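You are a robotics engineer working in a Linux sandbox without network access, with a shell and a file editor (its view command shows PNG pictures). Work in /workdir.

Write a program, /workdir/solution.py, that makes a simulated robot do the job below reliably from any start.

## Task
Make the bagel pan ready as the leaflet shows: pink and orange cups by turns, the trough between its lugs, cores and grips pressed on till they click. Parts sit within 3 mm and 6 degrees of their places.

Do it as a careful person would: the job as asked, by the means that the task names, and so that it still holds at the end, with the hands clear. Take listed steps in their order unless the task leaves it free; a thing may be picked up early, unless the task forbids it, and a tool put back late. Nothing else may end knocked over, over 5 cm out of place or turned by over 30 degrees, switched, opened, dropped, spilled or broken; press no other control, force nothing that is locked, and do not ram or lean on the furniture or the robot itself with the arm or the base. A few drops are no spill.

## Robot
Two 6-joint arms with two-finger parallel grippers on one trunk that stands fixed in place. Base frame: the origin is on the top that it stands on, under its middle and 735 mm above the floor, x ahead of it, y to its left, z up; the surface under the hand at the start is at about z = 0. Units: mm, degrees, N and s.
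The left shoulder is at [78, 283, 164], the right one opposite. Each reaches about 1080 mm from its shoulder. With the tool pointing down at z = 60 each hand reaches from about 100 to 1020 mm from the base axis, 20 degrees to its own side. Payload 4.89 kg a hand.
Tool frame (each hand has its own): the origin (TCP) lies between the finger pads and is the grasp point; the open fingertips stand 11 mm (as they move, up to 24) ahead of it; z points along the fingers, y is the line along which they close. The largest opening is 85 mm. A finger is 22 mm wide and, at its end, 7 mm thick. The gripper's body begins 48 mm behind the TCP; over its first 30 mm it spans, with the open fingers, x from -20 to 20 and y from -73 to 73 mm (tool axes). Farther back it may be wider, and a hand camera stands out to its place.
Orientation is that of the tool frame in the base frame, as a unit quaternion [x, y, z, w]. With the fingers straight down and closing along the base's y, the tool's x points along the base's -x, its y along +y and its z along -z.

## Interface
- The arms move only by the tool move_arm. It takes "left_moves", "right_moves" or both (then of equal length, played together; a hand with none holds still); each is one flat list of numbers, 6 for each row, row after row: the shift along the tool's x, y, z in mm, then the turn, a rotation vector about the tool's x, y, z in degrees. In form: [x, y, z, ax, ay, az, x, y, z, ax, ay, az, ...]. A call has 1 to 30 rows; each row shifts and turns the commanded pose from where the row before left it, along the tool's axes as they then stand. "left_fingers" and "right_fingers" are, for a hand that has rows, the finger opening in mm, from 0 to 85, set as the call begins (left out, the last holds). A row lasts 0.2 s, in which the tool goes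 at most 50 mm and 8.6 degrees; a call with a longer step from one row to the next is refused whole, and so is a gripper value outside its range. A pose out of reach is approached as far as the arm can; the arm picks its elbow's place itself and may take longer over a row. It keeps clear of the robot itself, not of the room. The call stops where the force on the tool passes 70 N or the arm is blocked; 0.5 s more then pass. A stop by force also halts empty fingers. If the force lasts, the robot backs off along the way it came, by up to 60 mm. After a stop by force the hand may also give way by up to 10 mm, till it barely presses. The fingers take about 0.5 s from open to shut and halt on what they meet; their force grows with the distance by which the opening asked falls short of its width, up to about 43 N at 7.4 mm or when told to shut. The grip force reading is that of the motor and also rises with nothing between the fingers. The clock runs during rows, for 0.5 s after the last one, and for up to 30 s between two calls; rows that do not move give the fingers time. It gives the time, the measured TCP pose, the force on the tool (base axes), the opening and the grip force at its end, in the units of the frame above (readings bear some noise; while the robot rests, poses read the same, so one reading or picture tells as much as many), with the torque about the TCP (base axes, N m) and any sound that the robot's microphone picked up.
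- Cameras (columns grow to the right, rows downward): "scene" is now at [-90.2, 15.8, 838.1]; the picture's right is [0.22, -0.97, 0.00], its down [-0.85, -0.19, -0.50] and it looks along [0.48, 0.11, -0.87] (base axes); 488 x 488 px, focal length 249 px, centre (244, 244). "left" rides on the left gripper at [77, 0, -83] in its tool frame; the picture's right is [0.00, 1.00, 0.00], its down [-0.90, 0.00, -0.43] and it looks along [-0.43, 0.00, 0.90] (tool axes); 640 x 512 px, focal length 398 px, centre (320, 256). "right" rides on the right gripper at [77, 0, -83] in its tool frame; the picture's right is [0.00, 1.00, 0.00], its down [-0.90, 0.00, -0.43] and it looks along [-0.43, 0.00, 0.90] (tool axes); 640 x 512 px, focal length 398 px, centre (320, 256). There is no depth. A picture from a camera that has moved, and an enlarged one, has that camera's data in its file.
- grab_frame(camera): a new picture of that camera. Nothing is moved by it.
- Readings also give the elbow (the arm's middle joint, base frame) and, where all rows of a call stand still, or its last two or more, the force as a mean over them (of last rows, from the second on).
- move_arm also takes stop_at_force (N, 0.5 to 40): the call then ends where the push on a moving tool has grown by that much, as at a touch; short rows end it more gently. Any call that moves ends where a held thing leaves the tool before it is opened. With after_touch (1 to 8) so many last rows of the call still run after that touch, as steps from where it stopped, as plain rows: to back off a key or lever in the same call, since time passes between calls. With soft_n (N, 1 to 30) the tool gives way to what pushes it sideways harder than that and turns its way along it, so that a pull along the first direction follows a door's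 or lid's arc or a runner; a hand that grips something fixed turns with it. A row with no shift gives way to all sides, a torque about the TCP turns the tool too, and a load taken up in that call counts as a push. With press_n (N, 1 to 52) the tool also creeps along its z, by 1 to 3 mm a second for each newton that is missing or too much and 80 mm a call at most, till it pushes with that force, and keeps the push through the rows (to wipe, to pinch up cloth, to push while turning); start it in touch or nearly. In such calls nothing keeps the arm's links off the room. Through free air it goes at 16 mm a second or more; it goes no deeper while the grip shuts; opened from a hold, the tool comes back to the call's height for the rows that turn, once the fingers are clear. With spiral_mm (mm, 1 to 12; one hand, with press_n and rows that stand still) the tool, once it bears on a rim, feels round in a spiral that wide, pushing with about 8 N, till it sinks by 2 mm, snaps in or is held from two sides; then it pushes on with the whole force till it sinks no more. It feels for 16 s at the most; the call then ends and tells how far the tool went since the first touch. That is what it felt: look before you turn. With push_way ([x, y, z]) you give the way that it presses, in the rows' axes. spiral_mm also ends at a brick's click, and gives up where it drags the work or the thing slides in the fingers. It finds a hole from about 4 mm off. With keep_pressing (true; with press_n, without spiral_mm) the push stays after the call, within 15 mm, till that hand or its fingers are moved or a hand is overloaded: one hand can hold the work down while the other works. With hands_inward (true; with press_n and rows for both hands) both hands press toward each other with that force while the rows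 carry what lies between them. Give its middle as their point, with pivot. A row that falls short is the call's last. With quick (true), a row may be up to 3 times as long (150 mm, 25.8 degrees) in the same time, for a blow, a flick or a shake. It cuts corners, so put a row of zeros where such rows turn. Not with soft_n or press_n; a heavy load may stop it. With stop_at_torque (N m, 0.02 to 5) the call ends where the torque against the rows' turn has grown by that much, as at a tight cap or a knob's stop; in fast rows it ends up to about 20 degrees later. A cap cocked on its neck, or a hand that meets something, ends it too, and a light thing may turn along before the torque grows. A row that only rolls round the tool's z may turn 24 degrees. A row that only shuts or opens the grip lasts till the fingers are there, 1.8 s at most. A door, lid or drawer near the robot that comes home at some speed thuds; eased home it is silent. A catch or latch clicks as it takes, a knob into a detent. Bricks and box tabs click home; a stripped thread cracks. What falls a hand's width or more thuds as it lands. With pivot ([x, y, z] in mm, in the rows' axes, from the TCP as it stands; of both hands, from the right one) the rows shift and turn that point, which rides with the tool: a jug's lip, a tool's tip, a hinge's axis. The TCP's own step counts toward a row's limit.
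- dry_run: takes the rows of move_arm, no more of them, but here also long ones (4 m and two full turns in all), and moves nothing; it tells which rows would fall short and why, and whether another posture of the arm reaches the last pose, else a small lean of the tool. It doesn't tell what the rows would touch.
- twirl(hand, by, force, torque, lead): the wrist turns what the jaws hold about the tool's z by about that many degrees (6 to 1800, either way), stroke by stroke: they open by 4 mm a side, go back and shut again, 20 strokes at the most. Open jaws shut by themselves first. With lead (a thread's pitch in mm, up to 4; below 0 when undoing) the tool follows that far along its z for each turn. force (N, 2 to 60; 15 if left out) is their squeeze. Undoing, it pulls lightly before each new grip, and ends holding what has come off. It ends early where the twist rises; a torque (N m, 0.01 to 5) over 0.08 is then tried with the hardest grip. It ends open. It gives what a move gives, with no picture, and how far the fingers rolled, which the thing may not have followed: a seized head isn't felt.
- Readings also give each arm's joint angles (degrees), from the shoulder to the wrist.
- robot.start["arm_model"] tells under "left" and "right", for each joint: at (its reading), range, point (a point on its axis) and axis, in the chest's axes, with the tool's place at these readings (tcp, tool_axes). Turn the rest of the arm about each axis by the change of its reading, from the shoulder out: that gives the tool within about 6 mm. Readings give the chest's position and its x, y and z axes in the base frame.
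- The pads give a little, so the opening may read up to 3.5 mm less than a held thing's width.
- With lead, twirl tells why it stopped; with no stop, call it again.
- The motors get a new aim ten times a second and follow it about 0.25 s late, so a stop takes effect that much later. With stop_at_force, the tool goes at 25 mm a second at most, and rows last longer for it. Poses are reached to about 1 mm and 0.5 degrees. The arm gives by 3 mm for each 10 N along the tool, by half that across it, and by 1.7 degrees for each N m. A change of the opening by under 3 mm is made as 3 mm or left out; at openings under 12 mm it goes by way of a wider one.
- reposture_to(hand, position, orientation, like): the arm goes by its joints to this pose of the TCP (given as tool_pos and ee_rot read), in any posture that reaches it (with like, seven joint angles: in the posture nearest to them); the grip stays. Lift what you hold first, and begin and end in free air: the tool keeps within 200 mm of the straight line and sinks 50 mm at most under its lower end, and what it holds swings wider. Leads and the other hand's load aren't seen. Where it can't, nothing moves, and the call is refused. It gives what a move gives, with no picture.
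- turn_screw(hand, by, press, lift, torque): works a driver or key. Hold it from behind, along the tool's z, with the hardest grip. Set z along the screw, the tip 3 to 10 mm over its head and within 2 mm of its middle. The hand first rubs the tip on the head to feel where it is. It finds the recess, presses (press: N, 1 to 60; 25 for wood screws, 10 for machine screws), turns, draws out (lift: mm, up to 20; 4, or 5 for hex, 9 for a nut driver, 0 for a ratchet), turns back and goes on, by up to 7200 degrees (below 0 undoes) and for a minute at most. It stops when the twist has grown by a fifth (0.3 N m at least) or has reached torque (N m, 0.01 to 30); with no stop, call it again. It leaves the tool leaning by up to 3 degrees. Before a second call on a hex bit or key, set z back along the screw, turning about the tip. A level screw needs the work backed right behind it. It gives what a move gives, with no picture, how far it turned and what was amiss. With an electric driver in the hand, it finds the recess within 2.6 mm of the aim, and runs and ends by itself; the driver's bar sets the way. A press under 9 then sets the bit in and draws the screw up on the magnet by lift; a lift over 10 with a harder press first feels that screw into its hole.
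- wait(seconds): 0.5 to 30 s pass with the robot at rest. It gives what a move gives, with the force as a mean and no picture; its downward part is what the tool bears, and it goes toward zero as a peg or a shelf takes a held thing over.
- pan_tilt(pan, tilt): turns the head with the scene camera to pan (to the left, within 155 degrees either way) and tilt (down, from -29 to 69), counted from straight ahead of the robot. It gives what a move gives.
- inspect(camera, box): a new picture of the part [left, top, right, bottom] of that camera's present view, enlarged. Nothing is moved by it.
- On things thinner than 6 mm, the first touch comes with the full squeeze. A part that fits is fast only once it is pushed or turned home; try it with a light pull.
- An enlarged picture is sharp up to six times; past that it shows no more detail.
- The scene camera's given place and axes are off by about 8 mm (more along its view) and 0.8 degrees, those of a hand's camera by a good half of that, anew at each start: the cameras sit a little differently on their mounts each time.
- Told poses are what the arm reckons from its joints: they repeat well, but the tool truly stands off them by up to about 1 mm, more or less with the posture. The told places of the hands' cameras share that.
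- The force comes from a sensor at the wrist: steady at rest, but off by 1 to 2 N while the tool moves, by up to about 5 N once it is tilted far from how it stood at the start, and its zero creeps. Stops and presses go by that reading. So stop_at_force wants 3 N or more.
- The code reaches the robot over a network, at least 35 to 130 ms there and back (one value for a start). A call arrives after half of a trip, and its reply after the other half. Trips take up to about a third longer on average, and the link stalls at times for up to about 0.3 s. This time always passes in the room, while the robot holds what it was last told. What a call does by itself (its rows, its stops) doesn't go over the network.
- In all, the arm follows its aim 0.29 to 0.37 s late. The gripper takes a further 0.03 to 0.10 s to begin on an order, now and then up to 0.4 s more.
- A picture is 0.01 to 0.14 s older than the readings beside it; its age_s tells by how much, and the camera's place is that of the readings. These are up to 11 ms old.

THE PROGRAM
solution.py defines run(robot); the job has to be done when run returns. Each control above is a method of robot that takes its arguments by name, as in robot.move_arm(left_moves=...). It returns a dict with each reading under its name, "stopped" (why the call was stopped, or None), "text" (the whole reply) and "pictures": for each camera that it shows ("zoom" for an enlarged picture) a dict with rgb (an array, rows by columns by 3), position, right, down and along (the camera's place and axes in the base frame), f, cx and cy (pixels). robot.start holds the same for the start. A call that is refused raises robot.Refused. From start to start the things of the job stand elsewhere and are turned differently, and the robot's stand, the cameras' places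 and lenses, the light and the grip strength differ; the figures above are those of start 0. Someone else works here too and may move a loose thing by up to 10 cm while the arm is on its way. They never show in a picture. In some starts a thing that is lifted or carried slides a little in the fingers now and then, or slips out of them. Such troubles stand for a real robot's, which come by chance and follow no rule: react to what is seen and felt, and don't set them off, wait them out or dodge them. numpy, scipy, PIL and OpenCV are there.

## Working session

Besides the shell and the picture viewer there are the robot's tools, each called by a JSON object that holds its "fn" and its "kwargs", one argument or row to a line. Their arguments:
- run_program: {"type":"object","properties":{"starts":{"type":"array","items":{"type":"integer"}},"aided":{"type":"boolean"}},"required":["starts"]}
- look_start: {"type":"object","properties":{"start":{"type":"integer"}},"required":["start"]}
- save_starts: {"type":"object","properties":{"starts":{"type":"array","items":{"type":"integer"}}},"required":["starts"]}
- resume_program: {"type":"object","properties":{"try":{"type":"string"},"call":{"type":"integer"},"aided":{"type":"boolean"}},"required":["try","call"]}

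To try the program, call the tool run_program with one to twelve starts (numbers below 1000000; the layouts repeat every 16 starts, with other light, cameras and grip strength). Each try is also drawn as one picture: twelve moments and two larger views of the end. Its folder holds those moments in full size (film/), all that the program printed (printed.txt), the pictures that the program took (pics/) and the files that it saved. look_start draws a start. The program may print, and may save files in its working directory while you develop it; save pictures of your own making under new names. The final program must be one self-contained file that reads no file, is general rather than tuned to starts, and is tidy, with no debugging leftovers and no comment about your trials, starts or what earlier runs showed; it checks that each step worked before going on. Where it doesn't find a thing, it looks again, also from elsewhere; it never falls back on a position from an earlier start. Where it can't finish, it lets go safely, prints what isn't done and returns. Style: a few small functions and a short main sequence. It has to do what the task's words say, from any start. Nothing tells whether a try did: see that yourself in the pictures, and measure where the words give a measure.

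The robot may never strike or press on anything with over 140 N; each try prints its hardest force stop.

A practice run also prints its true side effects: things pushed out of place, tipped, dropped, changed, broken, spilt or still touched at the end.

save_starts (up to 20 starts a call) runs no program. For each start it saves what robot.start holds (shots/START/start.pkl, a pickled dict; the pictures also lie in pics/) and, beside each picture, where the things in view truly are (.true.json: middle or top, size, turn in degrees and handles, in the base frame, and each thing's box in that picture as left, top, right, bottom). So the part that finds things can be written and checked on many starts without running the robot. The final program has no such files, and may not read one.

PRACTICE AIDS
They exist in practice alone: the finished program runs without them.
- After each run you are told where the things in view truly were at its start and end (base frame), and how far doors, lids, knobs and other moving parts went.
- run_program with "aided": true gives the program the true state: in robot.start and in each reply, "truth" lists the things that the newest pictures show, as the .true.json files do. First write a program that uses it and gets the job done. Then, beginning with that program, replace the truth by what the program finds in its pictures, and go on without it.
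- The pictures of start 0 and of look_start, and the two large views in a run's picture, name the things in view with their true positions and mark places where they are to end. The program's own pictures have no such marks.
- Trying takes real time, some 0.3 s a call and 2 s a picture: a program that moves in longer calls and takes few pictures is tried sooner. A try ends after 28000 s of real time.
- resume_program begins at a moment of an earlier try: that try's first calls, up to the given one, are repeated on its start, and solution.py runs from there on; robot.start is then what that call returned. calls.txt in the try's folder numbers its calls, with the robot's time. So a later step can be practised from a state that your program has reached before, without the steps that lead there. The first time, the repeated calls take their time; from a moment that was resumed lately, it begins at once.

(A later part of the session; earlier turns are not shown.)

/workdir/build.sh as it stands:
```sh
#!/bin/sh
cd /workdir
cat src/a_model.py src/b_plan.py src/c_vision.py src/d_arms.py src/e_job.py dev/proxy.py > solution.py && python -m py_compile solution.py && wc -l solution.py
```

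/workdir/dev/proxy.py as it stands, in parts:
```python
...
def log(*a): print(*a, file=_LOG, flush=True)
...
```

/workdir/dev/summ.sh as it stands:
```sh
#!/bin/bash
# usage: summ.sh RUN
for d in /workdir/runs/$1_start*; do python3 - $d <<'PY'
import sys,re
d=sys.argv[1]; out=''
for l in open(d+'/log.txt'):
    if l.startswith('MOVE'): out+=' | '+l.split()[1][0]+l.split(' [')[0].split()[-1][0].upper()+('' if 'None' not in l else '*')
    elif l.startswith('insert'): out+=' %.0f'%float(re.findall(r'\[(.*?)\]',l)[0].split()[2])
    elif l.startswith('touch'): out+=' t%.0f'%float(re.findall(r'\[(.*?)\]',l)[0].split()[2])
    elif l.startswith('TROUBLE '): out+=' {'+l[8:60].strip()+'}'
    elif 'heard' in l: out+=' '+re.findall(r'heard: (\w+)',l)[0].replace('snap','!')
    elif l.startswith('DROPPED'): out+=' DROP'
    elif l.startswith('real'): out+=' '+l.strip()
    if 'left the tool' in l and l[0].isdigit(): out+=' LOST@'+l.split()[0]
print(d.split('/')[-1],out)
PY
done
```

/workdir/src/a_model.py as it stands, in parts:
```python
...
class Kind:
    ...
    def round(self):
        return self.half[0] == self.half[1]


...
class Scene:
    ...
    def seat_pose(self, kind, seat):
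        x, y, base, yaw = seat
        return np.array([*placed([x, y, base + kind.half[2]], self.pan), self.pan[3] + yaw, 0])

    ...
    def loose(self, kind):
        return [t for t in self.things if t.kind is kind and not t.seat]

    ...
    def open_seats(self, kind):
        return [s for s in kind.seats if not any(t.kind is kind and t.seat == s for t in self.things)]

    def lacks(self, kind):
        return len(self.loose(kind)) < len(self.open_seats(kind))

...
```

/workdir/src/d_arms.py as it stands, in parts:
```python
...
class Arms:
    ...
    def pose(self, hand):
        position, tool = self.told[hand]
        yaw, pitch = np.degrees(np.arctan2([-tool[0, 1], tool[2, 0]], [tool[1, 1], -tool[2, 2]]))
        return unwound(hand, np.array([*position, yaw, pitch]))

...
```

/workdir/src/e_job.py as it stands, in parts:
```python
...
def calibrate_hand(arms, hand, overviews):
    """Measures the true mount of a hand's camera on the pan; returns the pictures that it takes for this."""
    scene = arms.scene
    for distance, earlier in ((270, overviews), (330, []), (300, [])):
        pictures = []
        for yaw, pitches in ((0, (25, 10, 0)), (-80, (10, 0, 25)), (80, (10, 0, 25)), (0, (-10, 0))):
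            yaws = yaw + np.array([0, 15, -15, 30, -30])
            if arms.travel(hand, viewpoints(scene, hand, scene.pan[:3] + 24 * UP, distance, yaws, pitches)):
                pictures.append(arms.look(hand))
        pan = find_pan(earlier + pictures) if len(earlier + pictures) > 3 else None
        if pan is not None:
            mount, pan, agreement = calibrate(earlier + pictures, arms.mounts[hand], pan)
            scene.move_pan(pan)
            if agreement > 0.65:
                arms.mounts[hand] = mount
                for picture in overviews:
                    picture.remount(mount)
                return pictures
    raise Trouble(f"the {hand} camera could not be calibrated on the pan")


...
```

```bash
cd /workdir; cat > dev/t33.py <<'EOF'
import glob,re,sys,numpy as np
rows=[]
for d in sorted(sum([glob.glob(f'runs/{r}_start*') for r in sys.argv[1:]],[])):
    L=open(d+'/log.txt').read().split('\n'); pitch=None
    for i,l in enumerate(L):
        if l.startswith('MOVE'): pitch=float(re.findall(r'\[(.*?)\]',l)[1].split()[4])
        if l.startswith('insert') and 'cup' in l:
            z=float(re.findall(r'\[(.*?)\]',l)[0].split()[2]); ok=l.endswith('True')
            w=float(re.findall(r' w ([\d.]+) ([\d.]+)',L[i-1])[0][0]); gf=float(re.findall(r' w ([\d.]+) ([\d.]+)',L[i-1])[0][1])
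            fz=float(re.findall(r'F \[(.*?)\]',L[i-1])[0].split(',')[2])
            fail=any('not on its seat' in x for x in L[i:i+9])
            rows.append((z,pitch,w,gf,fz,ok,fail,d[5:],l.split('(')[1].split(')')[0]))
z=np.array([r[0] for r in rows]); print(len(rows),np.histogram(z,[0,15,16,16.5,17,17.5,18,18.5,19,19.2,20,21,30])[0])
for p in sorted({r[1] for r in rows}): q=[r[0] for r in rows if r[1]==p]; print('pitch',p,len(q),np.mean(q).round(2),np.std(q).round(2))
for r in sorted(rows):
    if r[0]>18.45 or r[6]: print(r)
EOF
python3 dev/t33.py 026 028 031 033 034 035
```

```text
455 [  0   0   0  19 196 131  44  15   2   3   0  21]
pitch 0.0 257 19.93 7.98
pitch 10.0 62 17.54 0.46
pitch 20.0 62 17.38 0.37
pitch 30.0 51 17.42 0.41
pitch 40.0 23 23.37 2.46
(-3.76, 0.0, 41.3, 24.5, -0.7, False, True, '026_start34', '0, 0')
(18.5, 0.0, 41.2, 38.8, 1.0, True, False, '033_start101', '0, 0')
(18.5, 0.0, 42.4, 26.6, -0.1, False, False, '026_start38', '0, 0')
(18.5, 10.0, 40.4, 40.0, 0.8, True, False, '035_start137', '0, 0')
(18.5, 10.0, 43.1, 20.3, 0.3, True, False, '035_start128', '0, 0')
(18.5, 20.0, 41.6, 35.8, 1.4, True, False, '031_start83', '0, 0')
(18.6, 0.0, 42.0, 34.7, 0.5, True, False, '035_start138', '0, 0')
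(18.6, 0.0, 42.3, 28.7, 0.4, True, False, '033_start98', '0, 0')
(18.6, 0.0, 43.2, 26.0, 0.4, True, False, '028_start77', '0, 0')
(18.6, 0.0, 43.5, 22.2, 0.2, True, False, '035_start130', '0, 0')
(18.7, 0.0, 40.9, 36.6, 0.7, True, False, '031_start83', '0, 0')
(18.7, 0.0, 41.0, 34.7, -0.6, True, False, '028_start76', '0, 0')
(18.8, 0.0, 41.6, 37.0, 0.9, True, False, '031_start83', '0, 0')
(18.8, 0.0, 43.2, 24.6, -0.4, True, False, '028_start75', '0, 0')
(18.8, 0.0, 43.3, 21.8, 0.4, True, False, '035_start130', '0, 0')
(18.8, 0.0, 43.6, 22.8, 0.6, True, False, '034_start114', '0, 0')
(19.0, 30.0, 42.3, 23.8, 1.7, True, True, '035_start131', '0, 0')
(19.1, 10.0, 43.1, 21.2, -0.1, False, False, '026_start32', '0, 0')
(19.2, 0.0, 42.2, 35.9, -0.7, True, False, '028_start76', '0, 0')
(19.2, 0.0, 42.3, 29.1, 0.2, True, False, '034_start98', '0, 0')
(19.3, 0.0, 43.9, 21.3, 1.4, False, False, '034_start114', '0, 0')
(22.3, 40.0, 44.3, 19.9, 0.6, False, False, '026_start35', '0, 1.3')
(22.6, 40.0, 45.0, 20.3, 0.7, False, False, '026_start35', '-1.3, 0')
(23.1, 40.0, 44.3, 19.8, 0.7, False, False, '026_start35', '0, 0')
(23.1, 40.0, 44.3, 20.2, 0.6, False, False, '026_start35', '0, 0')
(23.1, 40.0, 45.0, 19.9, 0.3, False, False, '026_start35', '1.3, 0')
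(23.3, 40.0, 44.3, 19.3, 0.2, False, False, '026_start35', '0, 0')
(23.3, 40.0, 45.0, 19.7, 0.7, False, False, '026_start35', '0, -1.3')
(23.4, 40.0, 45.0, 19.5, 0.9, False, False, '026_start35', '0, 0')
(24.0, 40.0, 41.7, 38.1, 0.9, False, False, '028_start67', '0, 1.3')
(24.3, 40.0, 41.7, 38.2, 0.9, False, False, '028_start67', '-1.3, 0')
(24.5, 40.0, 41.0, 35.5, -0.3, False, False, '028_start76', '0, 1.3')
(24.7, 40.0, 41.7, 38.3, 1.0, False, False, '028_start67', '0, 0')
(25.0, 40.0, 41.0, 35.7, -0.1, False, False, '028_start76', '-1.3, 0')
(25.0, 40.0, 41.7, 37.8, 0.9, False, False, '028_start67', '0, 0')
(25.2, 40.0, 41.0, 35.4, 0.0, False, False, '028_start76', '0, 0')
(25.2, 40.0, 41.7, 38.4, 1.5, False, False, '028_start67', '0, -1.3')
(25.5, 40.0, 41.0, 35.5, 0.0, False, False, '028_start76', '0, 0')
(25.5, 40.0, 41.0, 36.0, 0.4, False, False, '028_start76', '1.3, 0')
(25.6, 40.0, 41.7, 38.4, 0.7, False, False, '028_start67', '1.3, 0')
(26.0, 40.0, 41.0, 35.1, 0.7, False, False, '028_start76', '0, -1.3')
(27.5, 0.0, 42.1, 30.6, 0.7, False, False, '026_start34', '-1.3, 0')
(39.4, 0.0, 42.1, 30.7, 0.3, False, False, '026_start34', '0, 1.3')
(39.5, 0.0, 42.1, 30.9, 0.3, False, False, '026_start34', '0, 0')
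(39.5, 0.0, 42.1, 31.0, 0.5, False, False, '026_start34', '-1.3, 0')
(39.8, 0.0, 42.1, 30.2, 0.4, False, False, '026_start34', '0, 0')
(39.8, 0.0, 42.1, 30.5, 0.0, False, False, '026_start34', '0, 0')
(39.8, 0.0, 42.1, 30.6, -0.1, False, False, '026_start34', '1.3, 0')
(40.0, 0.0, 42.1, 30.6, 0.6, False, False, '026_start34', '0, 0')
(40.0, 0.0, 42.1, 30.7, 0.4, False, False, '026_start34', '0, 0')
(40.2, 0.0, 42.1, 30.8, 0.1, False, False, '026_start34', '0, -1.3')
(40.2, 0.0, 42.1, 30.8, 0.2, False, False, '026_start34', '0, 0')
(40.4, 0.0, 42.1, 30.4, -0.6, False, False, '026_start34', '0, 1.3')
(40.5, 0.0, 42.1, 31.1, -0.3, False, False, '026_start34', '0, -1.3')
(40.7, 0.0, 42.1, 30.8, 0.1, False, False, '026_start34', '1.3, 0')
(49.4, 0.0, 42.1, 30.6, -0.3, False, False, '026_start34', '0, 0')
(49.7, 0.0, 42.5, 30.8, 0.7, False, False, '026_start34', '0, 0')
(50.0, 0.0, 42.5, 30.1, 1.5, False, False, '026_start34', '0, 0')
(50.0, 0.0, 42.5, 30.9, 1.9, False, False, '026_start34', '0, 0')
(50.1, 0.0, 42.5, 30.6, 0.7, False, False, '026_start34', '-1.3, 0')
(50.2, 0.0, 42.5, 30.1, 0.5, False, False, '026_start34', '0, 1.3')
(50.3, 0.0, 42.5, 30.5, 0.9, False, False, '026_start34', '1.3, 0')
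(50.3, 0.0, 42.5, 30.6, 0.6, False, False, '026_start34', '0, -1.3')
(50.7, 0.0, 42.5, 30.8, 1.4, False, False, '026_start34', '0, 0')
(51.2, 0.0, 42.1, 30.9, 1.1, False, False, '026_start34', '0, 0')
```

```bash
cd /workdir; python3 - <<'EOF'
def rep(p,a,b):
    s=open(p).read(); assert a in s,(p,a); open(p,'w').write(s.replace(a,b))
rep('src/a_model.py','''    def lacks(self, kind):
''','''    def next_seat(self, kind):
        """The farthest open seat, but last of all one that would wall in a loose thing beside it."""
        def rank(seat):
            spot = self.seat_pose(kind, seat)[:2]
            return all(np.linalg.norm(t.pose[:2] - spot) > 85 for t in self.loose(kind)), spot[0]
        return max(self.open_seats(kind), key=rank)

    def lacks(self, kind):
''')
rep('src/e_job.py',"""    scene = arms.scene
    seat = max(scene.open_seats(kind), key=lambda s: scene.seat_pose(kind, s)[0])
""","""    scene, seat = arms.scene, arms.scene.next_seat(kind)
""")
EOF
cat dev/t10.py; ./build.sh
```

```text
"""Offline planning of whole jobs, optionally with one thing moved: t10.py N_PER_LAYOUT layouts..."""
exec(open('/workdir/dev/lib.py').read())
def simulate(sc,verbose):
    cur={h:PARKED[h] for h in SIDE}; out=''
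    for kind in KINDS:
        n=0
        while sc.open_seats(kind):
            n+=1; t0=time.time()
            if n>20: return False,out+' LOOP'
            seat=max(sc.open_seats(kind),key=lambda s:sc.seat_pose(kind,s)[0])
            things=sorted(sc.loose(kind),key=lambda t:(not sc.over_pan(t.pose),t.pose[4],-np.hypot(t.pose[0]-60,abs(t.pose[1])-420)))
            def workable(m):
                h=m.grasp.hand
                r1=next(routes(sc,h,cur[h],m.grasp.above,hand_balls(85,wide(m.grasp.thing,m.grasp.width))),None)
                m.grasp.refused=not r1
                return bool(r1 and next(routes(sc,h,m.grasp.above,m.hover,m.grasp.balls()),None))
            best=None
            for plan in (sure_transfers,shifts,direct_transfers,making_room):
                for t in things:
                    best=next((m for _,m in zip(range(16),(m for m in plan(sc,t,seat) if not m.grasp.refused)) if workable(m)),None)
                    if best: break
                if best: break
            if not best: return False,out+f' FAIL {kind.name} {[t.pose for t in things]} {seat} pan {sc.pan} leaflet {sc.leaflet}'
            g=best.grasp
            out+=' '+kind.name[0]+g.hand[0].upper()+{'sure_transfers':'' if best.seat else '*','shifts':'S','direct_transfers':'D!','making_room':'M!'}[plan.__name__]+(f'({time.time()-t0:.0f}s)' if time.time()-t0>4 else '')
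            if verbose: print(kind.name,plan.__name__,g.hand,g.thing.pose,g.pose,best.target,round(best.cost))
            g.thing.pose=best.target; g.thing.seat=best.seat; cur[g.hand]=best.hover; cur[OTHER[g.hand]]=PARKED[OTHER[g.hand]]
    return True,out
def moved(sc,rng,pan):
    for _ in range(200):
        d=rng.uniform(30,100); a=rng.uniform(0,2*np.pi); ch=np.array([d*np.cos(a),d*np.sin(a),0,rng.uniform(-30,30),0])
        hard=sc.tall_blocks()+[block(f,75,75,75,0,100) for f in FEET]
        if pan:
            pts=np.column_stack([placed(ring(104,160,18,10),sc.pan+ch),np.zeros(28)])
            s2=replace(sc,pan=sc.pan+ch)
            if block_gaps(pts,hard)>15 and not any(s2.over_pan(t.pose,max(t.half[:2])+15) for t in sc.things): sc.pan=sc.pan+ch; return 'pan',sc.pan
        else:
            t=sc.things[rng.integers(len(sc.things))]; p=t.pose+ch
            if block_gaps(np.array([[*p[:2],5,max(t.half[:2])]]),hard+sc.low_blocks([t]))>10: t.pose=p; return t.kind.name,p
    return None,None
if __name__=='__main__':
    n=int(sys.argv[1])
    for s in map(int,sys.argv[2:]):
        for k in range(max(n,1)):
            sc=scene_of(layout(s)); t0=time.time()
            if any(sc.lacks(kk) for kk in KINDS): print(s,'incomplete',[(kk.name,len(sc.loose(kk))) for kk in KINDS]); break
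            what=moved(sc,np.random.default_rng(1000*s+k),k%4==3) if n>0 else ''
            ok,out=simulate(sc,n<0); print(s,k,'ok' if ok else 'BAD',*what,out,f'{time.time()-t0:.0f}s',flush=True)
1541 solution.py
```

```bash
cd /workdir; sed -i 's/seat=max(sc.open_seats(kind),key=lambda s:sc.seat_pose(kind,s)\[0\])/seat=sc.next_seat(kind)/' dev/t10.py; nohup nice -n 19 python3 dev/t10.py 16 3 11 12 2 4 5 0 1 6 7 8 9 10 13 14 15 > /tmp/plan.txt 2>&1 &
sleep 1; echo started
```

```text
started
```

{"fn": "run_program", "kwargs": {
  "starts": [131,140,141,142,143,146,147,148,149,155,156,163],
  "aided": true
}}

```text
start 131: the program ran to its end; ended at 834 s after 563 calls; force stops 0; side effects: none; picture: runs/036_start131/film.png
truly, at the start (base frame, mm): bagel pan middle [238.0, 3.0, 20.0], turned -88.0 degrees; pink ring cup middle [57.0, 247.0, 12.0], turned -102.0 degrees; orange ring cup middle [175.0, 230.0, 12.0], turned 22.0 degrees; pink ring cup middle [250.0, 325.0, 12.0], turned -99.0 degrees; orange ring cup middle [153.0, 329.0, 12.0], turned -85.0 degrees; pink ring cup middle [318.0, 221.0, 12.0], turned -100.0 degrees; orange ring cup middle [376.0, 344.0, 12.0], turned -101.0 degrees; steam trough middle [264.0, -281.0, 12.0], turned -97.0 degrees; centre core middle [-4.0, -84.0, 10.0], turned 80.0 degrees; centre core middle [41.0, -167.0, 10.0], turned 170.0 degrees; centre core middle [100.0, -231.0, 17.0], turned -129.0 degrees; centre core middle [148.0, -262.0, 17.0], turned -102.0 degrees; handle grip middle [268.0, -181.0, 13.0], turned -106.0 degrees; handle grip middle [442.0, -213.0, 13.0], turned -58.0 degrees; leaflet middle [464.0, 49.0, 133.0], turned -90.0 degrees
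truly, at the end (base frame, mm): bagel pan middle [239.0, 3.0, 20.0], turned -88.0 degrees; pink ring cup middle [175.0, 89.0, 16.0], turned -55.0 degrees; orange ring cup middle [296.0, 93.0, 16.0], turned 67.0 degrees; pink ring cup middle [182.0, -87.0, 16.0], turned -84.0 degrees; orange ring cup middle [179.0, 1.0, 16.0], turned -111.0 degrees; pink ring cup middle [298.0, 5.0, 16.0], turned -103.0 degrees; orange ring cup middle [302.0, -83.0, 16.0], turned -100.0 degrees; steam trough middle [239.0, 4.0, 16.0], turned -88.0 degrees; centre core middle [179.0, 1.0, 26.0], turned 33.0 degrees; centre core middle [295.0, 93.0, 26.0], turned 6.0 degrees; centre core middle [175.0, 89.0, 26.0], turned 29.0 degrees; centre core middle [302.0, -83.0, 26.0], turned -145.0 degrees; centre core middle [299.0, 5.0, 26.0], turned -114.0 degrees; centre core middle [182.0, -87.0, 26.0], turned 103.0 degrees; handle grip middle [244.0, -143.0, 35.0], turned -88.0 degrees; handle grip middle [233.0, 149.0, 35.0], turned 92.0 degrees

start 140: the program ran to its end; ended at 759 s after 518 calls; force stops 0; side effects: none; picture: runs/036_start140/film.png
truly, at the start (base frame, mm): bagel pan middle [215.0, 83.0, 20.0], turned -88.0 degrees; orange ring cup middle [218.0, 286.0, 12.0], turned -99.0 degrees; pink ring cup middle [302.0, 395.0, 12.0], turned -98.0 degrees; pink ring cup middle [348.0, 293.0, 12.0], turned -89.0 degrees; orange ring cup middle [396.0, 433.0, 12.0], turned 160.0 degrees; steam trough middle [315.0, -203.0, 12.0], turned -96.0 degrees; centre core middle [131.0, -167.0, 10.0], turned -53.0 degrees; centre core middle [139.0, -252.0, 10.0], turned -116.0 degrees; handle grip middle [481.0, -168.0, 13.0], turned -114.0 degrees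; handle grip middle [397.0, -216.0, 13.0], turned -98.0 degrees; leaflet middle [516.0, 116.0, 133.0], turned -89.0 degrees
truly, at the end (base frame, mm): bagel pan middle [216.0, 83.0, 20.0], turned -88.0 degrees; pink ring cup middle [152.0, 168.0, 16.0], turned -99.0 degrees; orange ring cup middle [272.0, 173.0, 16.0], turned -67.0 degrees; pink ring cup middle [159.0, -8.0, 16.0], turned -79.0 degrees; orange ring cup middle [156.0, 80.0, 16.0], turned -121.0 degrees; pink ring cup middle [276.0, 85.0, 16.0], turned -93.0 degrees; orange ring cup middle [279.0, -3.0, 16.0], turned -175.0 degrees; steam trough middle [217.0, 83.0, 16.0], turned -88.0 degrees; centre core middle [156.0, 80.0, 26.0], turned 125.0 degrees; centre core middle [153.0, 168.0, 26.0], turned -130.0 degrees; centre core middle [272.0, 173.0, 26.0], turned -131.0 degrees; centre core middle [279.0, -3.0, 26.0], turned -100.0 degrees; centre core middle [276.0, 85.0, 26.0], turned -81.0 degrees; centre core middle [159.0, -8.0, 26.0], turned -113.0 degrees; handle grip middle [222.0, -64.0, 35.0], turned -88.0 degrees; handle grip middle [210.0, 229.0, 35.0], turned -87.0 degrees

start 141: the program ran to its end; ended at 501 s after 369 calls; force stops 0; side effects: none; picture: runs/036_start141/film.png
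truly, at the start (base frame, mm): bagel pan middle [322.0, 104.0, 20.0], turned 54.0 degrees; pink ring cup middle [227.0, 332.0, 12.0], turned -91.0 degrees; orange ring cup middle [344.0, 342.0, 12.0], turned -94.0 degrees; pink ring cup middle [390.0, 442.0, 12.0], turned -82.0 degrees; pink ring cup middle [467.0, 336.0, 12.0], turned -88.0 degrees; orange ring cup middle [579.0, 430.0, 12.0], turned -123.0 degrees; steam trough middle [416.0, -164.0, 12.0], turned -110.0 degrees; centre core middle [215.0, -104.0, 17.0], turned -107.0 degrees; centre core middle [166.0, -119.0, 17.0], turned -58.0 degrees; centre core middle [288.0, -217.0, 17.0], turned -107.0 degrees; centre core middle [300.0, -135.0, 17.0], turned -99.0 degrees; centre core middle [352.0, -114.0, 17.0], turned -71.0 degrees; centre core middle [247.0, -164.0, 10.0], turned 12.0 degrees; handle grip middle [501.0, -155.0, 13.0], turned -99.0 degrees; handle grip middle [445.0, -272.0, 13.0], turned -111.0 degrees; leaflet middle [634.0, 108.0, 133.0], turned -94.0 degrees
truly, at the end (base frame, mm): bagel pan middle [321.0, 105.0, 20.0], turned 54.0 degrees; pink ring cup middle [221.0, 68.0, 16.0], turned -92.0 degrees; orange ring cup middle [318.0, -2.0, 16.0], turned -110.0 degrees; pink ring cup middle [325.0, 211.0, 16.0], turned -94.0 degrees; orange ring cup middle [273.0, 140.0, 16.0], turned -80.0 degrees; pink ring cup middle [370.0, 69.0, 16.0], turned -93.0 degrees; orange ring cup middle [422.0, 141.0, 16.0], turned -141.0 degrees; steam trough middle [322.0, 105.0, 16.0], turned -126.0 degrees; centre core middle [324.0, 211.0, 26.0], turned -160.0 degrees; centre core middle [318.0, -2.0, 26.0], turned -61.0 degrees; centre core middle [273.0, 140.0, 26.0], turned -107.0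 degrees; centre core middle [370.0, 69.0, 26.0], turned -96.0 degrees; centre core middle [422.0, 141.0, 26.0], turned -76.0 degrees; centre core middle [221.0, 69.0, 26.0], turned 152.0 degrees; handle grip middle [407.0, 223.0, 35.0], turned -126.0 degrees; handle grip middle [235.0, -14.0, 35.0], turned -126.0 degrees

start 142: the program ran to its end; ended at 554 s after 395 calls; force stops 0; side effects: none; picture: runs/036_start142/film.png
truly, at the start (base frame, mm): bagel pan middle [330.0, -56.0, 20.0], turned -124.0 degrees; pink ring cup middle [275.0, 175.0, 12.0], turned -93.0 degrees; orange ring cup middle [356.0, 174.0, 12.0], turned 91.0 degrees; pink ring cup middle [406.0, 305.0, 12.0], turned -83.0 degrees; orange ring cup middle [184.0, 223.0, 12.0], turned -109.0 degrees; pink ring cup middle [466.0, 187.0, 12.0], turned -83.0 degrees; orange ring cup middle [550.0, 293.0, 12.0], turned -120.0 degrees; steam trough middle [420.0, -344.0, 12.0], turned -92.0 degrees; centre core middle [217.0, -276.0, 17.0], turned -129.0 degrees; centre core middle [270.0, -275.0, 17.0], turned -121.0 degrees; centre core middle [313.0, -274.0, 17.0], turned -56.0 degrees; centre core middle [342.0, -334.0, 17.0], turned -72.0 degrees; handle grip middle [499.0, -283.0, 13.0], turned -95.0 degrees; handle grip middle [503.0, -380.0, 9.0], turned -146.0 degrees; leaflet middle [623.0, -21.0, 133.0], turned -91.0 degrees
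truly, at the end (base frame, mm): bagel pan middle [330.0, -56.0, 20.0], turned -124.0 degrees; pink ring cup middle [231.0, -96.0, 16.0], turned -110.0 degrees; orange ring cup middle [331.0, -162.0, 16.0], turned 43.0 degrees; pink ring cup middle [329.0, 51.0, 16.0], turned -93.0 degrees; orange ring cup middle [281.0, -23.0, 16.0], turned -108.0 degrees; pink ring cup middle [380.0, -89.0, 16.0], turned -86.0 degrees; orange ring cup middle [429.0, -16.0, 16.0], turned 179.0 degrees; steam trough middle [330.0, -56.0, 16.0], turned -124.0 degrees; centre core middle [329.0, 51.0, 26.0], turned -123.0 degrees; centre core middle [232.0, -96.0, 26.0], turned -114.0 degrees; centre core middle [331.0, -162.0, 26.0], turned -128.0 degrees; centre core middle [380.0, -89.0, 26.0], turned -60.0 degrees; centre core middle [429.0, -16.0, 26.0], turned -69.0 degrees; centre core middle [280.0, -23.0, 26.0], turned -101.0 degrees; handle grip middle [412.0, 66.0, 35.0], turned -124.0 degrees; handle grip middle [249.0, -178.0, 35.0], turned -124.0 degrees

start 143: the program ran to its end; ended at 644 s after 464 calls; force stops 0; side effects: none; picture: runs/036_start143/film.png
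truly, at the start (base frame, mm): bagel pan middle [380.0, -27.0, 20.0], turned -92.0 degrees; pink ring cup middle [183.0, 88.0, 12.0], turned -88.0 degrees; orange ring cup middle [352.0, 177.0, 12.0], turned -90.0 degrees; pink ring cup middle [407.0, 309.0, 12.0], turned -95.0 degrees; orange ring cup middle [263.0, 317.0, 12.0], turned -120.0 degrees; pink ring cup middle [448.0, 181.0, 12.0], turned -88.0 degrees; orange ring cup middle [509.0, 278.0, 12.0], turned -95.0 degrees; steam trough middle [403.0, -355.0, 12.0], turned -93.0 degrees; centre core middle [412.0, -236.0, 10.0], turned -89.0 degrees; centre core middle [256.0, -352.0, 10.0], turned -11.0 degrees; centre core middle [448.0, -232.0, 17.0], turned -79.0 degrees; centre core middle [343.0, -374.0, 17.0], turned -79.0 degrees; handle grip middle [483.0, -280.0, 13.0], turned -98.0 degrees; handle grip middle [579.0, -324.0, 9.0], turned -89.0 degrees; leaflet middle [621.0, -11.0, 133.0], turned -94.0 degrees
truly, at the end (base frame, mm): bagel pan middle [380.0, -27.0, 20.0], turned -92.0 degrees; pink ring cup middle [317.0, -112.0, 16.0], turned -88.0 degrees; orange ring cup middle [436.0, -117.0, 16.0], turned -105.0 degrees; pink ring cup middle [324.0, 63.0, 16.0], turned -130.0 degrees; orange ring cup middle [320.0, -24.0, 16.0], turned -150.0 degrees; pink ring cup middle [440.0, -29.0, 16.0], turned -83.0 degrees; orange ring cup middle [443.0, 59.0, 16.0], turned -128.0 degrees; steam trough middle [380.0, -26.0, 16.0], turned -92.0 degrees; centre core middle [320.0, -24.0, 26.0], turned 116.0 degrees; centre core middle [436.0, -117.0, 26.0], turned -84.0 degrees; centre core middle [316.0, -112.0, 26.0], turned 106.0 degrees; centre core middle [440.0, -29.0, 26.0], turned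 -105.0 degrees; centre core middle [443.0, 59.0, 26.0], turned -73.0 degrees; handle grip middle [385.0, 120.0, 35.0], turned -92.0 degrees; handle grip middle [374.0, -173.0, 35.0], turned 88.0 degrees

start 146: the program ran to its end; ended at 791 s after 559 calls; force stops 0; side effects: none; picture: runs/036_start146/film.png
truly, at the start (base frame, mm): bagel pan middle [235.0, 30.0, 20.0], turned 12.0 degrees; pink ring cup middle [180.0, 229.0, 12.0], turned -83.0 degrees; orange ring cup middle [328.0, 239.0, 12.0], turned -94.0 degrees; pink ring cup middle [358.0, 345.0, 12.0], turned -87.0 degrees; orange ring cup middle [241.0, 367.0, 12.0], turned -101.0 degrees; pink ring cup middle [437.0, 224.0, 12.0], turned -85.0 degrees; orange ring cup middle [525.0, 277.0, 12.0], turned -104.0 degrees; steam trough middle [379.0, -269.0, 12.0], turned -90.0 degrees; centre core middle [260.0, -237.0, 17.0], turned -88.0 degrees; centre core middle [118.0, -161.0, 17.0], turned -96.0 degrees; centre core middle [243.0, -200.0, 17.0], turned -112.0 degrees; centre core middle [287.0, -152.0, 17.0], turned -106.0 degrees; centre core middle [201.0, -223.0, 17.0], turned -120.0 degrees; handle grip middle [440.0, -208.0, 9.0], turned 161.0 degrees; handle grip middle [536.0, -299.0, 13.0], turned -91.0 degrees; leaflet middle [588.0, 0.0, 133.0], turned -90.0 degrees
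truly, at the end (base frame, mm): bagel pan middle [236.0, 30.0, 20.0], turned 12.0 degrees; pink ring cup middle [137.0, 71.0, 16.0], turned -97.0 degrees; orange ring cup middle [223.0, 88.0, 16.0], turned -145.0 degrees; pink ring cup middle [248.0, -29.0, 16.0], turned -149.0 degrees; orange ring cup middle [162.0, -47.0, 16.0], turned -144.0 degrees; pink ring cup middle [309.0, 107.0, 16.0], turned -7.0 degrees; orange ring cup middle [334.0, -11.0, 16.0], turned -105.0 degrees; steam trough middle [235.0, 30.0, 16.0], turned -168.0 degrees; centre core middle [248.0, -29.0, 26.0], turned -85.0 degrees; centre core middle [223.0, 88.0, 26.0], turned -100.0 degrees; centre core middle [137.0, 70.0, 26.0], turned 108.0 degrees; centre core middle [309.0, 107.0, 26.0], turned -91.0 degrees; centre core middle [334.0, -11.0, 26.0], turned -109.0 degrees; centre core middle [162.0, -47.0, 26.0], turned -126.0 degrees; handle grip middle [92.0, 0.0, 35.0], turned -168.0 degrees; handle grip middle [379.0, 60.0, 35.0], turned -168.0 degrees

start 147: the program ran to its end; ended at 702 s after 497 calls; force stops 0; side effects: none; picture: runs/036_start147/film.png
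truly, at the start (base frame, mm): bagel pan middle [238.0, 3.0, 20.0], turned -88.0 degrees; pink ring cup middle [57.0, 247.0, 12.0], turned -102.0 degrees; orange ring cup middle [175.0, 230.0, 12.0], turned 22.0 degrees; pink ring cup middle [250.0, 325.0, 12.0], turned -99.0 degrees; orange ring cup middle [153.0, 329.0, 12.0], turned -85.0 degrees; pink ring cup middle [318.0, 221.0, 12.0], turned -100.0 degrees; orange ring cup middle [376.0, 344.0, 12.0], turned -101.0 degrees; steam trough middle [264.0, -281.0, 12.0], turned -97.0 degrees; centre core middle [-4.0, -84.0, 10.0], turned 80.0 degrees; centre core middle [41.0, -167.0, 10.0], turned 170.0 degrees; centre core middle [100.0, -231.0, 17.0], turned -129.0 degrees; centre core middle [148.0, -262.0, 17.0], turned -102.0 degrees; handle grip middle [268.0, -181.0, 13.0], turned -106.0 degrees; handle grip middle [442.0, -213.0, 13.0], turned -58.0 degrees; leaflet middle [469.0, 42.0, 133.0], turned -90.0 degrees
truly, at the end (base frame, mm): bagel pan middle [238.0, 3.0, 20.0], turned -88.0 degrees; pink ring cup middle [175.0, 89.0, 16.0], turned -57.0 degrees; orange ring cup middle [295.0, 93.0, 16.0], turned 68.0 degrees; pink ring cup middle [181.0, -87.0, 16.0], turned -85.0 degrees; orange ring cup middle [178.0, 1.0, 16.0], turned -120.0 degrees; pink ring cup middle [298.0, 5.0, 16.0], turned -102.0 degrees; orange ring cup middle [301.0, -83.0, 16.0], turned -112.0 degrees; steam trough middle [238.0, 3.0, 16.0], turned -88.0 degrees; centre core middle [178.0, 1.0, 26.0], turned -17.0 degrees; centre core middle [295.0, 93.0, 26.0], turned -72.0 degrees; centre core middle [175.0, 89.0, 26.0], turned -119.0 degrees; centre core middle [301.0, -83.0, 26.0], turned -179.0 degrees; centre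 core middle [298.0, 5.0, 26.0], turned -145.0 degrees; centre core middle [181.0, -87.0, 26.0], turned 69.0 degrees; handle grip middle [243.0, -144.0, 35.0], turned -88.0 degrees; handle grip middle [233.0, 149.0, 35.0], turned 92.0 degrees

start 148: the program ran to its end; ended at 543 s after 395 calls; force stops 0; side effects: none; picture: runs/036_start148/film.png
truly, at the start (base frame, mm): bagel pan middle [322.0, 64.0, 20.0], turned -80.0 degrees; pink ring cup middle [249.0, 292.0, 12.0], turned -89.0 degrees; orange ring cup middle [341.0, 288.0, 12.0], turned -83.0 degrees; pink ring cup middle [398.0, 390.0, 12.0], turned -90.0 degrees; orange ring cup middle [240.0, 388.0, 12.0], turned -102.0 degrees; pink ring cup middle [458.0, 286.0, 12.0], turned -99.0 degrees; orange ring cup middle [567.0, 386.0, 12.0], turned -94.0 degrees; steam trough middle [416.0, -225.0, 12.0], turned -96.0 degrees; centre core middle [361.0, -128.0, 10.0], turned 8.0 degrees; centre core middle [476.0, -178.0, 17.0], turned -91.0 degrees; handle grip middle [589.0, -175.0, 13.0], turned -115.0 degrees; handle grip middle [488.0, -280.0, 13.0], turned -63.0 degrees; leaflet middle [610.0, 79.0, 133.0], turned -89.0 degrees
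truly, at the end (base frame, mm): bagel pan middle [322.0, 64.0, 20.0], turned -80.0 degrees; pink ring cup middle [247.0, 140.0, 16.0], turned -88.0 degrees; orange ring cup middle [365.0, 161.0, 16.0], turned -102.0 degrees; pink ring cup middle [280.0, -34.0, 16.0], turned -107.0 degrees; orange ring cup middle [263.0, 53.0, 16.0], turned -115.0 degrees; pink ring cup middle [381.0, 75.0, 16.0], turned -104.0 degrees; orange ring cup middle [397.0, -12.0, 16.0], turned -80.0 degrees; steam trough middle [322.0, 64.0, 16.0], turned -80.0 degrees; centre core middle [247.0, 139.0, 26.0], turned 126.0 degrees; centre core middle [365.0, 161.0, 26.0], turned -53.0 degrees; centre core middle [263.0, 53.0, 26.0], turned -105.0 degrees; centre core middle [381.0, 75.0, 26.0], turned -108.0 degrees; centre core middle [279.0, -34.0, 26.0], turned -113.0 degrees; centre core middle [397.0, -12.0, 26.0], turned -89.0 degrees; handle grip middle [348.0, -80.0, 35.0], turned -80.0 degrees; handle grip middle [295.0, 208.0, 35.0], turned -80.0 degrees

start 149: the program ran to its end; ended at 516 s after 368 calls; force stops 0; side effects: none; picture: runs/036_start149/film.png
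truly, at the start (base frame, mm): bagel pan middle [277.0, -45.0, 20.0], turned -86.0 degrees; pink ring cup middle [198.0, 170.0, 12.0], turned -63.0 degrees; orange ring cup middle [334.0, 187.0, 12.0], turned -101.0 degrees; pink ring cup middle [354.0, 304.0, 12.0], turned -72.0 degrees; orange ring cup middle [257.0, 305.0, 12.0], turned -115.0 degrees; pink ring cup middle [425.0, 184.0, 12.0], turned 73.0 degrees; orange ring cup middle [453.0, 291.0, 12.0], turned -71.0 degrees; steam trough middle [366.0, -366.0, 12.0], turned -72.0 degrees; centre core middle [352.0, -253.0, 10.0], turned 76.0 degrees; handle grip middle [479.0, -296.0, 13.0], turned -96.0 degrees; handle grip middle [479.0, -363.0, 13.0], turned -116.0 degrees; leaflet middle [592.0, -27.0, 133.0], turned -90.0 degrees
truly, at the end (base frame, mm): bagel pan middle [276.0, -44.0, 20.0], turned -86.0 degrees; pink ring cup middle [210.0, 39.0, 16.0], turned -80.0 degrees; orange ring cup middle [329.0, 48.0, 16.0], turned -125.0 degrees; pink ring cup middle [223.0, -136.0, 16.0], turned -74.0 degrees; orange ring cup middle [217.0, -49.0, 16.0], turned -144.0 degrees; pink ring cup middle [336.0, -40.0, 16.0], turned 72.0 degrees; orange ring cup middle [342.0, -128.0, 16.0], turned -56.0 degrees; steam trough middle [277.0, -44.0, 16.0], turned -86.0 degrees; centre core middle [342.0, -128.0, 26.0], turned -72.0 degrees; centre core middle [216.0, -49.0, 26.0], turned -87.0 degrees; centre core middle [210.0, 39.0, 26.0], turned -84.0 degrees; handle grip middle [287.0, -191.0, 35.0], turned -86.0 degrees; handle grip middle [266.0, 102.0, 35.0], turned -86.0 degrees

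start 155: the program ran to its end; ended at 629 s after 476 calls; force stops 0; side effects: none; picture: runs/036_start155/film.png
truly, at the start (base frame, mm): bagel pan middle [200.0, -46.0, 20.0], turned -90.0 degrees; pink ring cup middle [172.0, 178.0, 12.0], turned -114.0 degrees; orange ring cup middle [259.0, 179.0, 12.0], turned -90.0 degrees; pink ring cup middle [289.0, 284.0, 12.0], turned -97.0 degrees; orange ring cup middle [190.0, 305.0, 12.0], turned -65.0 degrees; pink ring cup middle [365.0, 113.0, 12.0], turned -68.0 degrees; orange ring cup middle [380.0, 325.0, 12.0], turned -70.0 degrees; steam trough middle [298.0, -355.0, 12.0], turned -96.0 degrees; centre core middle [69.0, -202.0, 10.0], turned -94.0 degrees; handle grip middle [415.0, -285.0, 9.0], turned 16.0 degrees; handle grip middle [357.0, -225.0, 13.0], turned -89.0 degrees; leaflet middle [542.0, -5.0, 133.0], turned -89.0 degrees
truly, at the end (base frame, mm): bagel pan middle [200.0, -45.0, 20.0], turned -90.0 degrees; pink ring cup middle [139.0, 42.0, 16.0], turned -116.0 degrees; orange ring cup middle [259.0, 43.0, 16.0], turned -80.0 degrees; pink ring cup middle [140.0, -134.0, 16.0], turned -97.0 degrees; orange ring cup middle [140.0, -46.0, 16.0], turned -67.0 degrees; pink ring cup middle [259.0, -45.0, 16.0], turned -69.0 degrees; orange ring cup middle [260.0, -133.0, 16.0], turned -42.0 degrees; steam trough middle [200.0, -45.0, 16.0], turned -90.0 degrees; centre core middle [260.0, -133.0, 26.0], turned -115.0 degrees; handle grip middle [199.0, 101.0, 35.0], turned 90.0 degrees; handle grip middle [201.0, -192.0, 35.0], turned -90.0 degrees

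start 156: the program ran to its end; ended at 635 s after 441 calls; force stops 0; side effects: none; picture: runs/036_start156/film.png
truly, at the start (base frame, mm): bagel pan middle [215.0, 83.0, 20.0], turned -88.0 degrees; orange ring cup middle [218.0, 286.0, 12.0], turned -99.0 degrees; pink ring cup middle [302.0, 395.0, 12.0], turned -98.0 degrees; orange ring cup middle [191.0, 392.0, 12.0], turned -105.0 degrees; pink ring cup middle [348.0, 293.0, 12.0], turned -89.0 degrees; orange ring cup middle [396.0, 433.0, 12.0], turned 160.0 degrees; steam trough middle [315.0, -203.0, 12.0], turned -96.0 degrees; centre core middle [131.0, -167.0, 10.0], turned -53.0 degrees; centre core middle [139.0, -252.0, 10.0], turned -116.0 degrees; handle grip middle [481.0, -168.0, 13.0], turned -114.0 degrees; handle grip middle [397.0, -216.0, 13.0], turned -98.0 degrees; leaflet middle [517.0, 116.0, 133.0], turned -89.0 degrees
truly, at the end (base frame, mm): bagel pan middle [216.0, 83.0, 20.0], turned -88.0 degrees; pink ring cup middle [153.0, 168.0, 16.0], turned -97.0 degrees; orange ring cup middle [272.0, 173.0, 16.0], turned -58.0 degrees; pink ring cup middle [159.0, -8.0, 16.0], turned -96.0 degrees; orange ring cup middle [155.0, 81.0, 16.0], turned -119.0 degrees; pink ring cup middle [276.0, 85.0, 16.0], turned -91.0 degrees; orange ring cup middle [279.0, -3.0, 16.0], turned 176.0 degrees; steam trough middle [216.0, 83.0, 16.0], turned -88.0 degrees; centre core middle [156.0, 80.0, 26.0], turned 124.0 degrees; centre core middle [152.0, 168.0, 26.0], turned -125.0 degrees; centre core middle [272.0, 173.0, 26.0], turned -130.0 degrees; centre core middle [279.0, -3.0, 26.0], turned -98.0 degrees; centre core middle [276.0, 85.0, 26.0], turned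 -75.0 degrees; centre core middle [159.0, -8.0, 26.0], turned -113.0 degrees; handle grip middle [221.0, -64.0, 35.0], turned -88.0 degrees; handle grip middle [210.0, 229.0, 36.0], turned -88.0 degrees

start 163: the program ran to its end; ended at 748 s after 512 calls; force stops 0; side effects: none; picture: runs/036_start163/film.png
truly, at the start (base frame, mm): bagel pan middle [238.0, 3.0, 20.0], turned -88.0 degrees; pink ring cup middle [57.0, 247.0, 12.0], turned -102.0 degrees; orange ring cup middle [175.0, 230.0, 12.0], turned 22.0 degrees; pink ring cup middle [250.0, 325.0, 12.0], turned -99.0 degrees; orange ring cup middle [153.0, 329.0, 12.0], turned -85.0 degrees; pink ring cup middle [318.0, 221.0, 12.0], turned -100.0 degrees; orange ring cup middle [376.0, 344.0, 12.0], turned -101.0 degrees; steam trough middle [264.0, -281.0, 12.0], turned -97.0 degrees; centre core middle [-4.0, -84.0, 10.0], turned 80.0 degrees; centre core middle [41.0, -167.0, 10.0], turned 170.0 degrees; centre core middle [0.0, -317.0, 10.0], turned -144.0 degrees; centre core middle [100.0, -231.0, 17.0], turned -129.0 degrees; centre core middle [148.0, -262.0, 17.0], turned -102.0 degrees; handle grip middle [268.0, -181.0, 13.0], turned -106.0 degrees; handle grip middle [442.0, -213.0, 13.0], turned -58.0 degrees; leaflet middle [469.0, 42.0, 133.0], turned -90.0 degrees
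truly, at the end (base frame, mm): bagel pan middle [238.0, 3.0, 20.0], turned -88.0 degrees; pink ring cup middle [175.0, 89.0, 16.0], turned -56.0 degrees; orange ring cup middle [295.0, 93.0, 16.0], turned 18.0 degrees; pink ring cup middle [182.0, -87.0, 16.0], turned -84.0 degrees; orange ring cup middle [179.0, 1.0, 16.0], turned -111.0 degrees; pink ring cup middle [299.0, 5.0, 16.0], turned -101.0 degrees; orange ring cup middle [302.0, -83.0, 16.0], turned -72.0 degrees; steam trough middle [239.0, 3.0, 16.0], turned -88.0 degrees; centre core middle [178.0, 1.0, 26.0], turned 134.0 degrees; centre core middle [295.0, 93.0, 26.0], turned -67.0 degrees; centre core middle [175.0, 89.0, 26.0], turned -105.0 degrees; centre core middle [301.0, -83.0, 26.0], turned -176.0 degrees; centre core middle [298.0, 5.0, 26.0], turned -112.0 degrees; centre core middle [182.0, -87.0, 26.0], turned 95.0 degrees; handle grip middle [244.0, -143.0, 35.0], turned -88.0 degrees; handle grip middle [233.0, 149.0, 35.0], turned 92.0 degrees
```

```bash
cd /workdir; dev/summ.sh 036 | sed 's/| [po]L 1[789] //g; s/| cR ! -\?[01] //g' | cut -c1-420; grep -c . /tmp/plan.txt; grep BAD /tmp/plan.txt | sed 's/ tR.*FAIL/ FAIL/' | cut -c1-170; n=$(grep -n "MOVE grip" runs/036_start156/log.txt | tail -1 | cut -d: -f1); sed -n "$n,+22p" runs/036_start156/log.txt | cut -c1-190 | tail -16
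```

```text
036_start131  | tR 7 7 7 -0 | oL* | cR ! 2 | cR* | cR* | cR* | cR* | cR* | cR* LOST@433 {stopped in row 9 (right hand): the held thing left t} | cR* | cR* LOST@467 {stopped in row 6 (right hand): the held thing left t} | cL* | cL ! 0 | gR ! 0 | gR ! 0 real 1459 cpu 47
036_start140  | tR 3 {the trough has slid in the fingers, or something is} | tR 7 7 7 7 7 7 0 | pL* | cR* | cR* | cR* | cR* | gR ! 4 | gL ! 1 real 1376 cpu 41
036_start141  | tR 0 | cR* | gR ! 0 | gR ! -0 real 1040 cpu 30
036_start142  | tR 7 7 7 -0 | cR ! -3 | gR ! -0 | gR* | gR* | gR ! -0 real 1045 cpu 28
036_start143  | tR LOST@55 {a part could not be carried to its place} | tR {the fingers did not get hold of the trough} | tR LOST@87 {a part could not be carried to its place} | tR 0 | cR* | cR* | gR ! -0 | gR* | gR* | gR ! 0 real 1219 cpu 40
036_start146  | tR 6 6 8 1 | cR ! -2 | cR* {the fingers did not get hold of the core} | cR* {the fingers did not get hold of the core} | cR* | cR* | gR ! 0 | gR* | gL* {the grip is not where it was} | gR* {the grip has to be taken another way} | gL* | gR* | gL ! -1 real 1429 cpu 44
036_start147  | tR 0 | oL* | cR 12 14 ! 0 | cR* | cR* | cR* | cR* | cR ! 3 | cR* | cR* | gR ! -0 | gR ! 0 real 1334 cpu 42
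036_start148  | tR 0 | cR ! -3 | cR* {the core is not where it was} | cR* | cR* | gR ! -3 | gR ! 0 real 1128 cpu 32
036_start149  | tR -0 | cR ! -3 | cR ! -2 | cR* | gR ! -0 | gR ! -0 real 995 cpu 29
036_start155  | tR 7 7 7 0 | cR ! -5 | cR* | cR* | cR* | cR* | gR ! 0 | gL* | gR ! -0 real 1227 cpu 36
036_start156  | tR -0 | pL* {the pink cup has to be taken another way} | pL* | cR* | cR* | cR* | cR* | gR ! 0 | gL ! 0 pop real 1294 cpu 36
036_start163  | tR 7 7 6 0 | oL {the orange cup has to be taken another way} | oL* {a place on the table is no longer free} | cR ! -2 | cR* | cR* | cR* | cR* | cR ! -2 | cR* | cR* | cR ! -2 | gR ! -0 | gR ! 0 real 1478 cpu 42
256
3 10 BAD grip [ 526.53 -244.8    13.    -30.65    0.  ]  FAIL grip [array([ 526.53, -244.8 ,   13.  ,  -30.65,    0.  ])] (0, -146.5, 22, 90) pan [238.   3.   0.   2.   0
2 11 BAD pan [208.7   -8.47   0.   -84.85   0.  ]  FAIL grip [array([ 395., -200.,   13.,  105.,    0.])] (0, -146.5, 22, 90) pan [208.7   -8.47   0.   -84.85   0.  ] lea
426 t615.5 left n14 {} [212.3, 229.3, 88.8] F [0.9, -1.3, -0.4] w 18.1 24.4
427 look left [213.26 229.37  88.59   2.08  10.  ] handle grip [210.0, 229.0, 67.0] yaw -88.0 tilt 0 rel [-1.51 -0.2  21.87]
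428 t617.2 left n3 {'stop_at_force': 7} [212.6, 229.2, 79.9] F [0.5, -0.8, -0.4] w 18.1 24.6
429 t621.3 left n20 {'stop_at_force': 8} [213.2, 229.1, 57.9] F [0.1, -0.3, 0.9] w 18.1 24.6 stopped in row 18 (left hand): the force on the tool changed by as much as was asked; the command
430 t623.1 left n9 {'stop_at_force': 22} [212.6, 229.2, 56.7] F [1.4, -1.6, -2.1] w 18.1 25.1 heard: snap stopped in row 6 (left hand): the force on the tool changed by as much as was asked;
insert grip (0, 0) [-0.09  0.07  0.2   0.35 -0.02] True
431 t624.9 left n3 {'left_fingers': 25.0} [212.5, 229.2, 57.1] F [0.1, -0.8, -0.4] w 25.3 0.1 heard: pop
432 t626.2 left n3 {} [212.4, 229.3, 89.2] F [0.4, -0.7, -0.8] w 25.3 0.2
433 t627.9 left n3 {'left_fingers': 85.0} [212.5, 229.3, 89.2] F [0.5, -0.8, -0.7] w 85.1 0.0
434 look left [212.54 229.23  88.71   2.54   9.98] handle grip [210.0, 229.0, 36.0] yaw -88.0 tilt 0 rel [-6.75 -0.17 52.83]
436 t630.3 left n6 {'left_fingers': 85.0} [285.3, 81.6, 179.0] F [-0.6, -0.3, -0.9] w 85.1 0.1
437 look left [285.52  82.14 179.64  -0.08  25.02] centre core [276.0, 85.0, 26.0] yaw -75.0 tilt 0 rel [-56.4    2.89 142.54]
refind [216.14  82.59   0.     2.2    0.  ] True
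seated trough [0.22 0.07 0.   0.07 0.  ] 0.98 0.0
439 t633.5 left n10 {'left_fingers': 85.0} [370.7, 369.3, 300.7] F [0.4, -1.1, -0.3] w 85.1 0.0
441 t634.7 right n2 {'right_fingers': 85.0} [368.9, -371.0, 299.1] F [0.3, -0.2, 0.3] w 85.1 0.0
```

```bash
cd /workdir; cat runs/0[23]*_start*/log.txt | grep -o "heard: [a-z, ]*" | sed 's/ stopped.*//' | sort | uniq -c | sort -rn | head; grep -l "pop" runs/0*_start*/log.txt; for f in $(grep -l "pop" runs/0[23]*_start*/log.txt); do grep -B3 -A3 "pop" $f | cut -c1-170; echo; done | head -60; grep -n -i "pop\|snap" runs/036_start156/calls.txt | head -3; ls runs/036_start156 | grep -v "^p[0-9]"
```

```text
    721 heard: snap
      1 heard: snap hardest press of base, trunk or arm so far
      1 heard: pop
runs/036_start156/log.txt
429 t621.3 left n20 {'stop_at_force': 8} [213.2, 229.1, 57.9] F [0.1, -0.3, 0.9] w 18.1 24.6 stopped in row 18 (left hand): the force on the tool changed by as much as wa
430 t623.1 left n9 {'stop_at_force': 22} [212.6, 229.2, 56.7] F [1.4, -1.6, -2.1] w 18.1 25.1 heard: snap stopped in row 6 (left hand): the force on the tool changed by a
insert grip (0, 0) [-0.09  0.07  0.2   0.35 -0.02] True
431 t624.9 left n3 {'left_fingers': 25.0} [212.5, 229.2, 57.1] F [0.1, -0.8, -0.4] w 25.3 0.1 heard: pop
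432 t626.2 left n3 {} [212.4, 229.3, 89.2] F [0.4, -0.7, -0.8] w 25.3 0.2
433 t627.9 left n3 {'left_fingers': 85.0} [212.5, 229.3, 89.2] F [0.5, -0.8, -0.7] w 85.1 0.0
434 look left [212.54 229.23  88.71   2.54   9.98] handle grip [210.0, 229.0, 36.0] yaw -88.0 tilt 0 rel [-6.75 -0.17 52.83]

calls.txt
film
film.png
log.txt
pics
printed.txt
solution.py
```

```bash
cd /workdir; cat > dev/t34.py <<'EOF'
import glob,re,sys,numpy as np
rows=[]
for d in sorted(sum([glob.glob(f'runs/{r}_start*') for r in sys.argv[1:]],[])):
    L=open(d+'/log.txt').read().split('\n')
    for i,l in enumerate(L):
        if l.startswith('insert') and ('grip' in l or 'core' in l) and l.endswith('True'):
            J=[x for x in L[i-4:i] if 'stop_at_force' in x and "'stop_at_force': 7" not in x]
            g=lambda x:(float(re.findall(r'\} \[(.*?)\]',x)[0].split(',')[2]),float(re.findall(r'F \[(.*?)\]',x)[0].split(',')[2]))
            z,f=g(J[-1]); z0,f0=g(J[-2]) if len(J)>1 else (np.nan,np.nan); z2,f2=g(L[i+1])
            rows.append((l.split()[1],z0-z,f0,f,f2,z2-z,'snap' in J[-1],len(J),d[5:],int(J[-1].split()[0])))
for k in ('grip','core'):
    R=[r for r in rows if r[0]==k]; A=np.array([r[1:6] for r in R]); print(k,len(R),np.bincount([r[7] for r in R]))
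    for j,n in enumerate(['dz','f8','fsnap','fopen','zopen']): print('  ',n,np.nanpercentile(A[:,j],[0,2,10,50,90,98,100]).round(1))
    print([(r[3],r[8],r[9]) for r in sorted(R,key=lambda r:r[3])[:8]])
EOF
python3 dev/t34.py 026 028 031 033 034 035 036
```

```text
grip 133 [  0   0 133]
   dz [0.7 0.8 1.  1.2 1.4 2.  3.9]
   f8 [-0.2  0.2  0.5  1.4  2.1  2.7  3.1]
   fsnap [-4.2 -2.6 -1.4  1.   2.  21.3 23. ]
   fopen [-1.8 -1.  -0.4  0.2  1.   1.5  2.3]
   zopen [-0.3 -0.2 -0.1  0.   0.6  1.   1.3]
[(-4.2, '028_start76', 536), (-3.9, '036_start140', 486), (-2.7, '028_start74', 360), (-2.5, '035_start132', 375), (-2.4, '033_start101', 355), (-2.3, '031_start91', 486), (-2.3, '033_start100', 416), (-2.1, '034_start123', 452)]
core 417 [  0   1 416]
   dz [0.7 0.9 1.  1.2 1.6 4.2 6.3]
   f8 [-1.4  0.   0.6  1.4  2.1  2.5  3.4]
   fsnap [-4.9 -2.  -0.1  1.2  2.  19.7 21.8]
   fopen [-2.4 -1.3 -0.4  0.3  0.9  1.3  1.8]
   zopen [-0.6 -0.2 -0.1  0.   0.1  1.   1.2]
[(-4.9, '036_start149', 239), (-4.6, '036_start149', 258), (-3.9, '028_start76', 493), (-3.8, '035_start130', 238), (-2.7, '028_start67', 352), (-2.5, '034_start99', 281), (-2.3, '036_start163', 458), (-2.2, '034_start113', 267)]
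```

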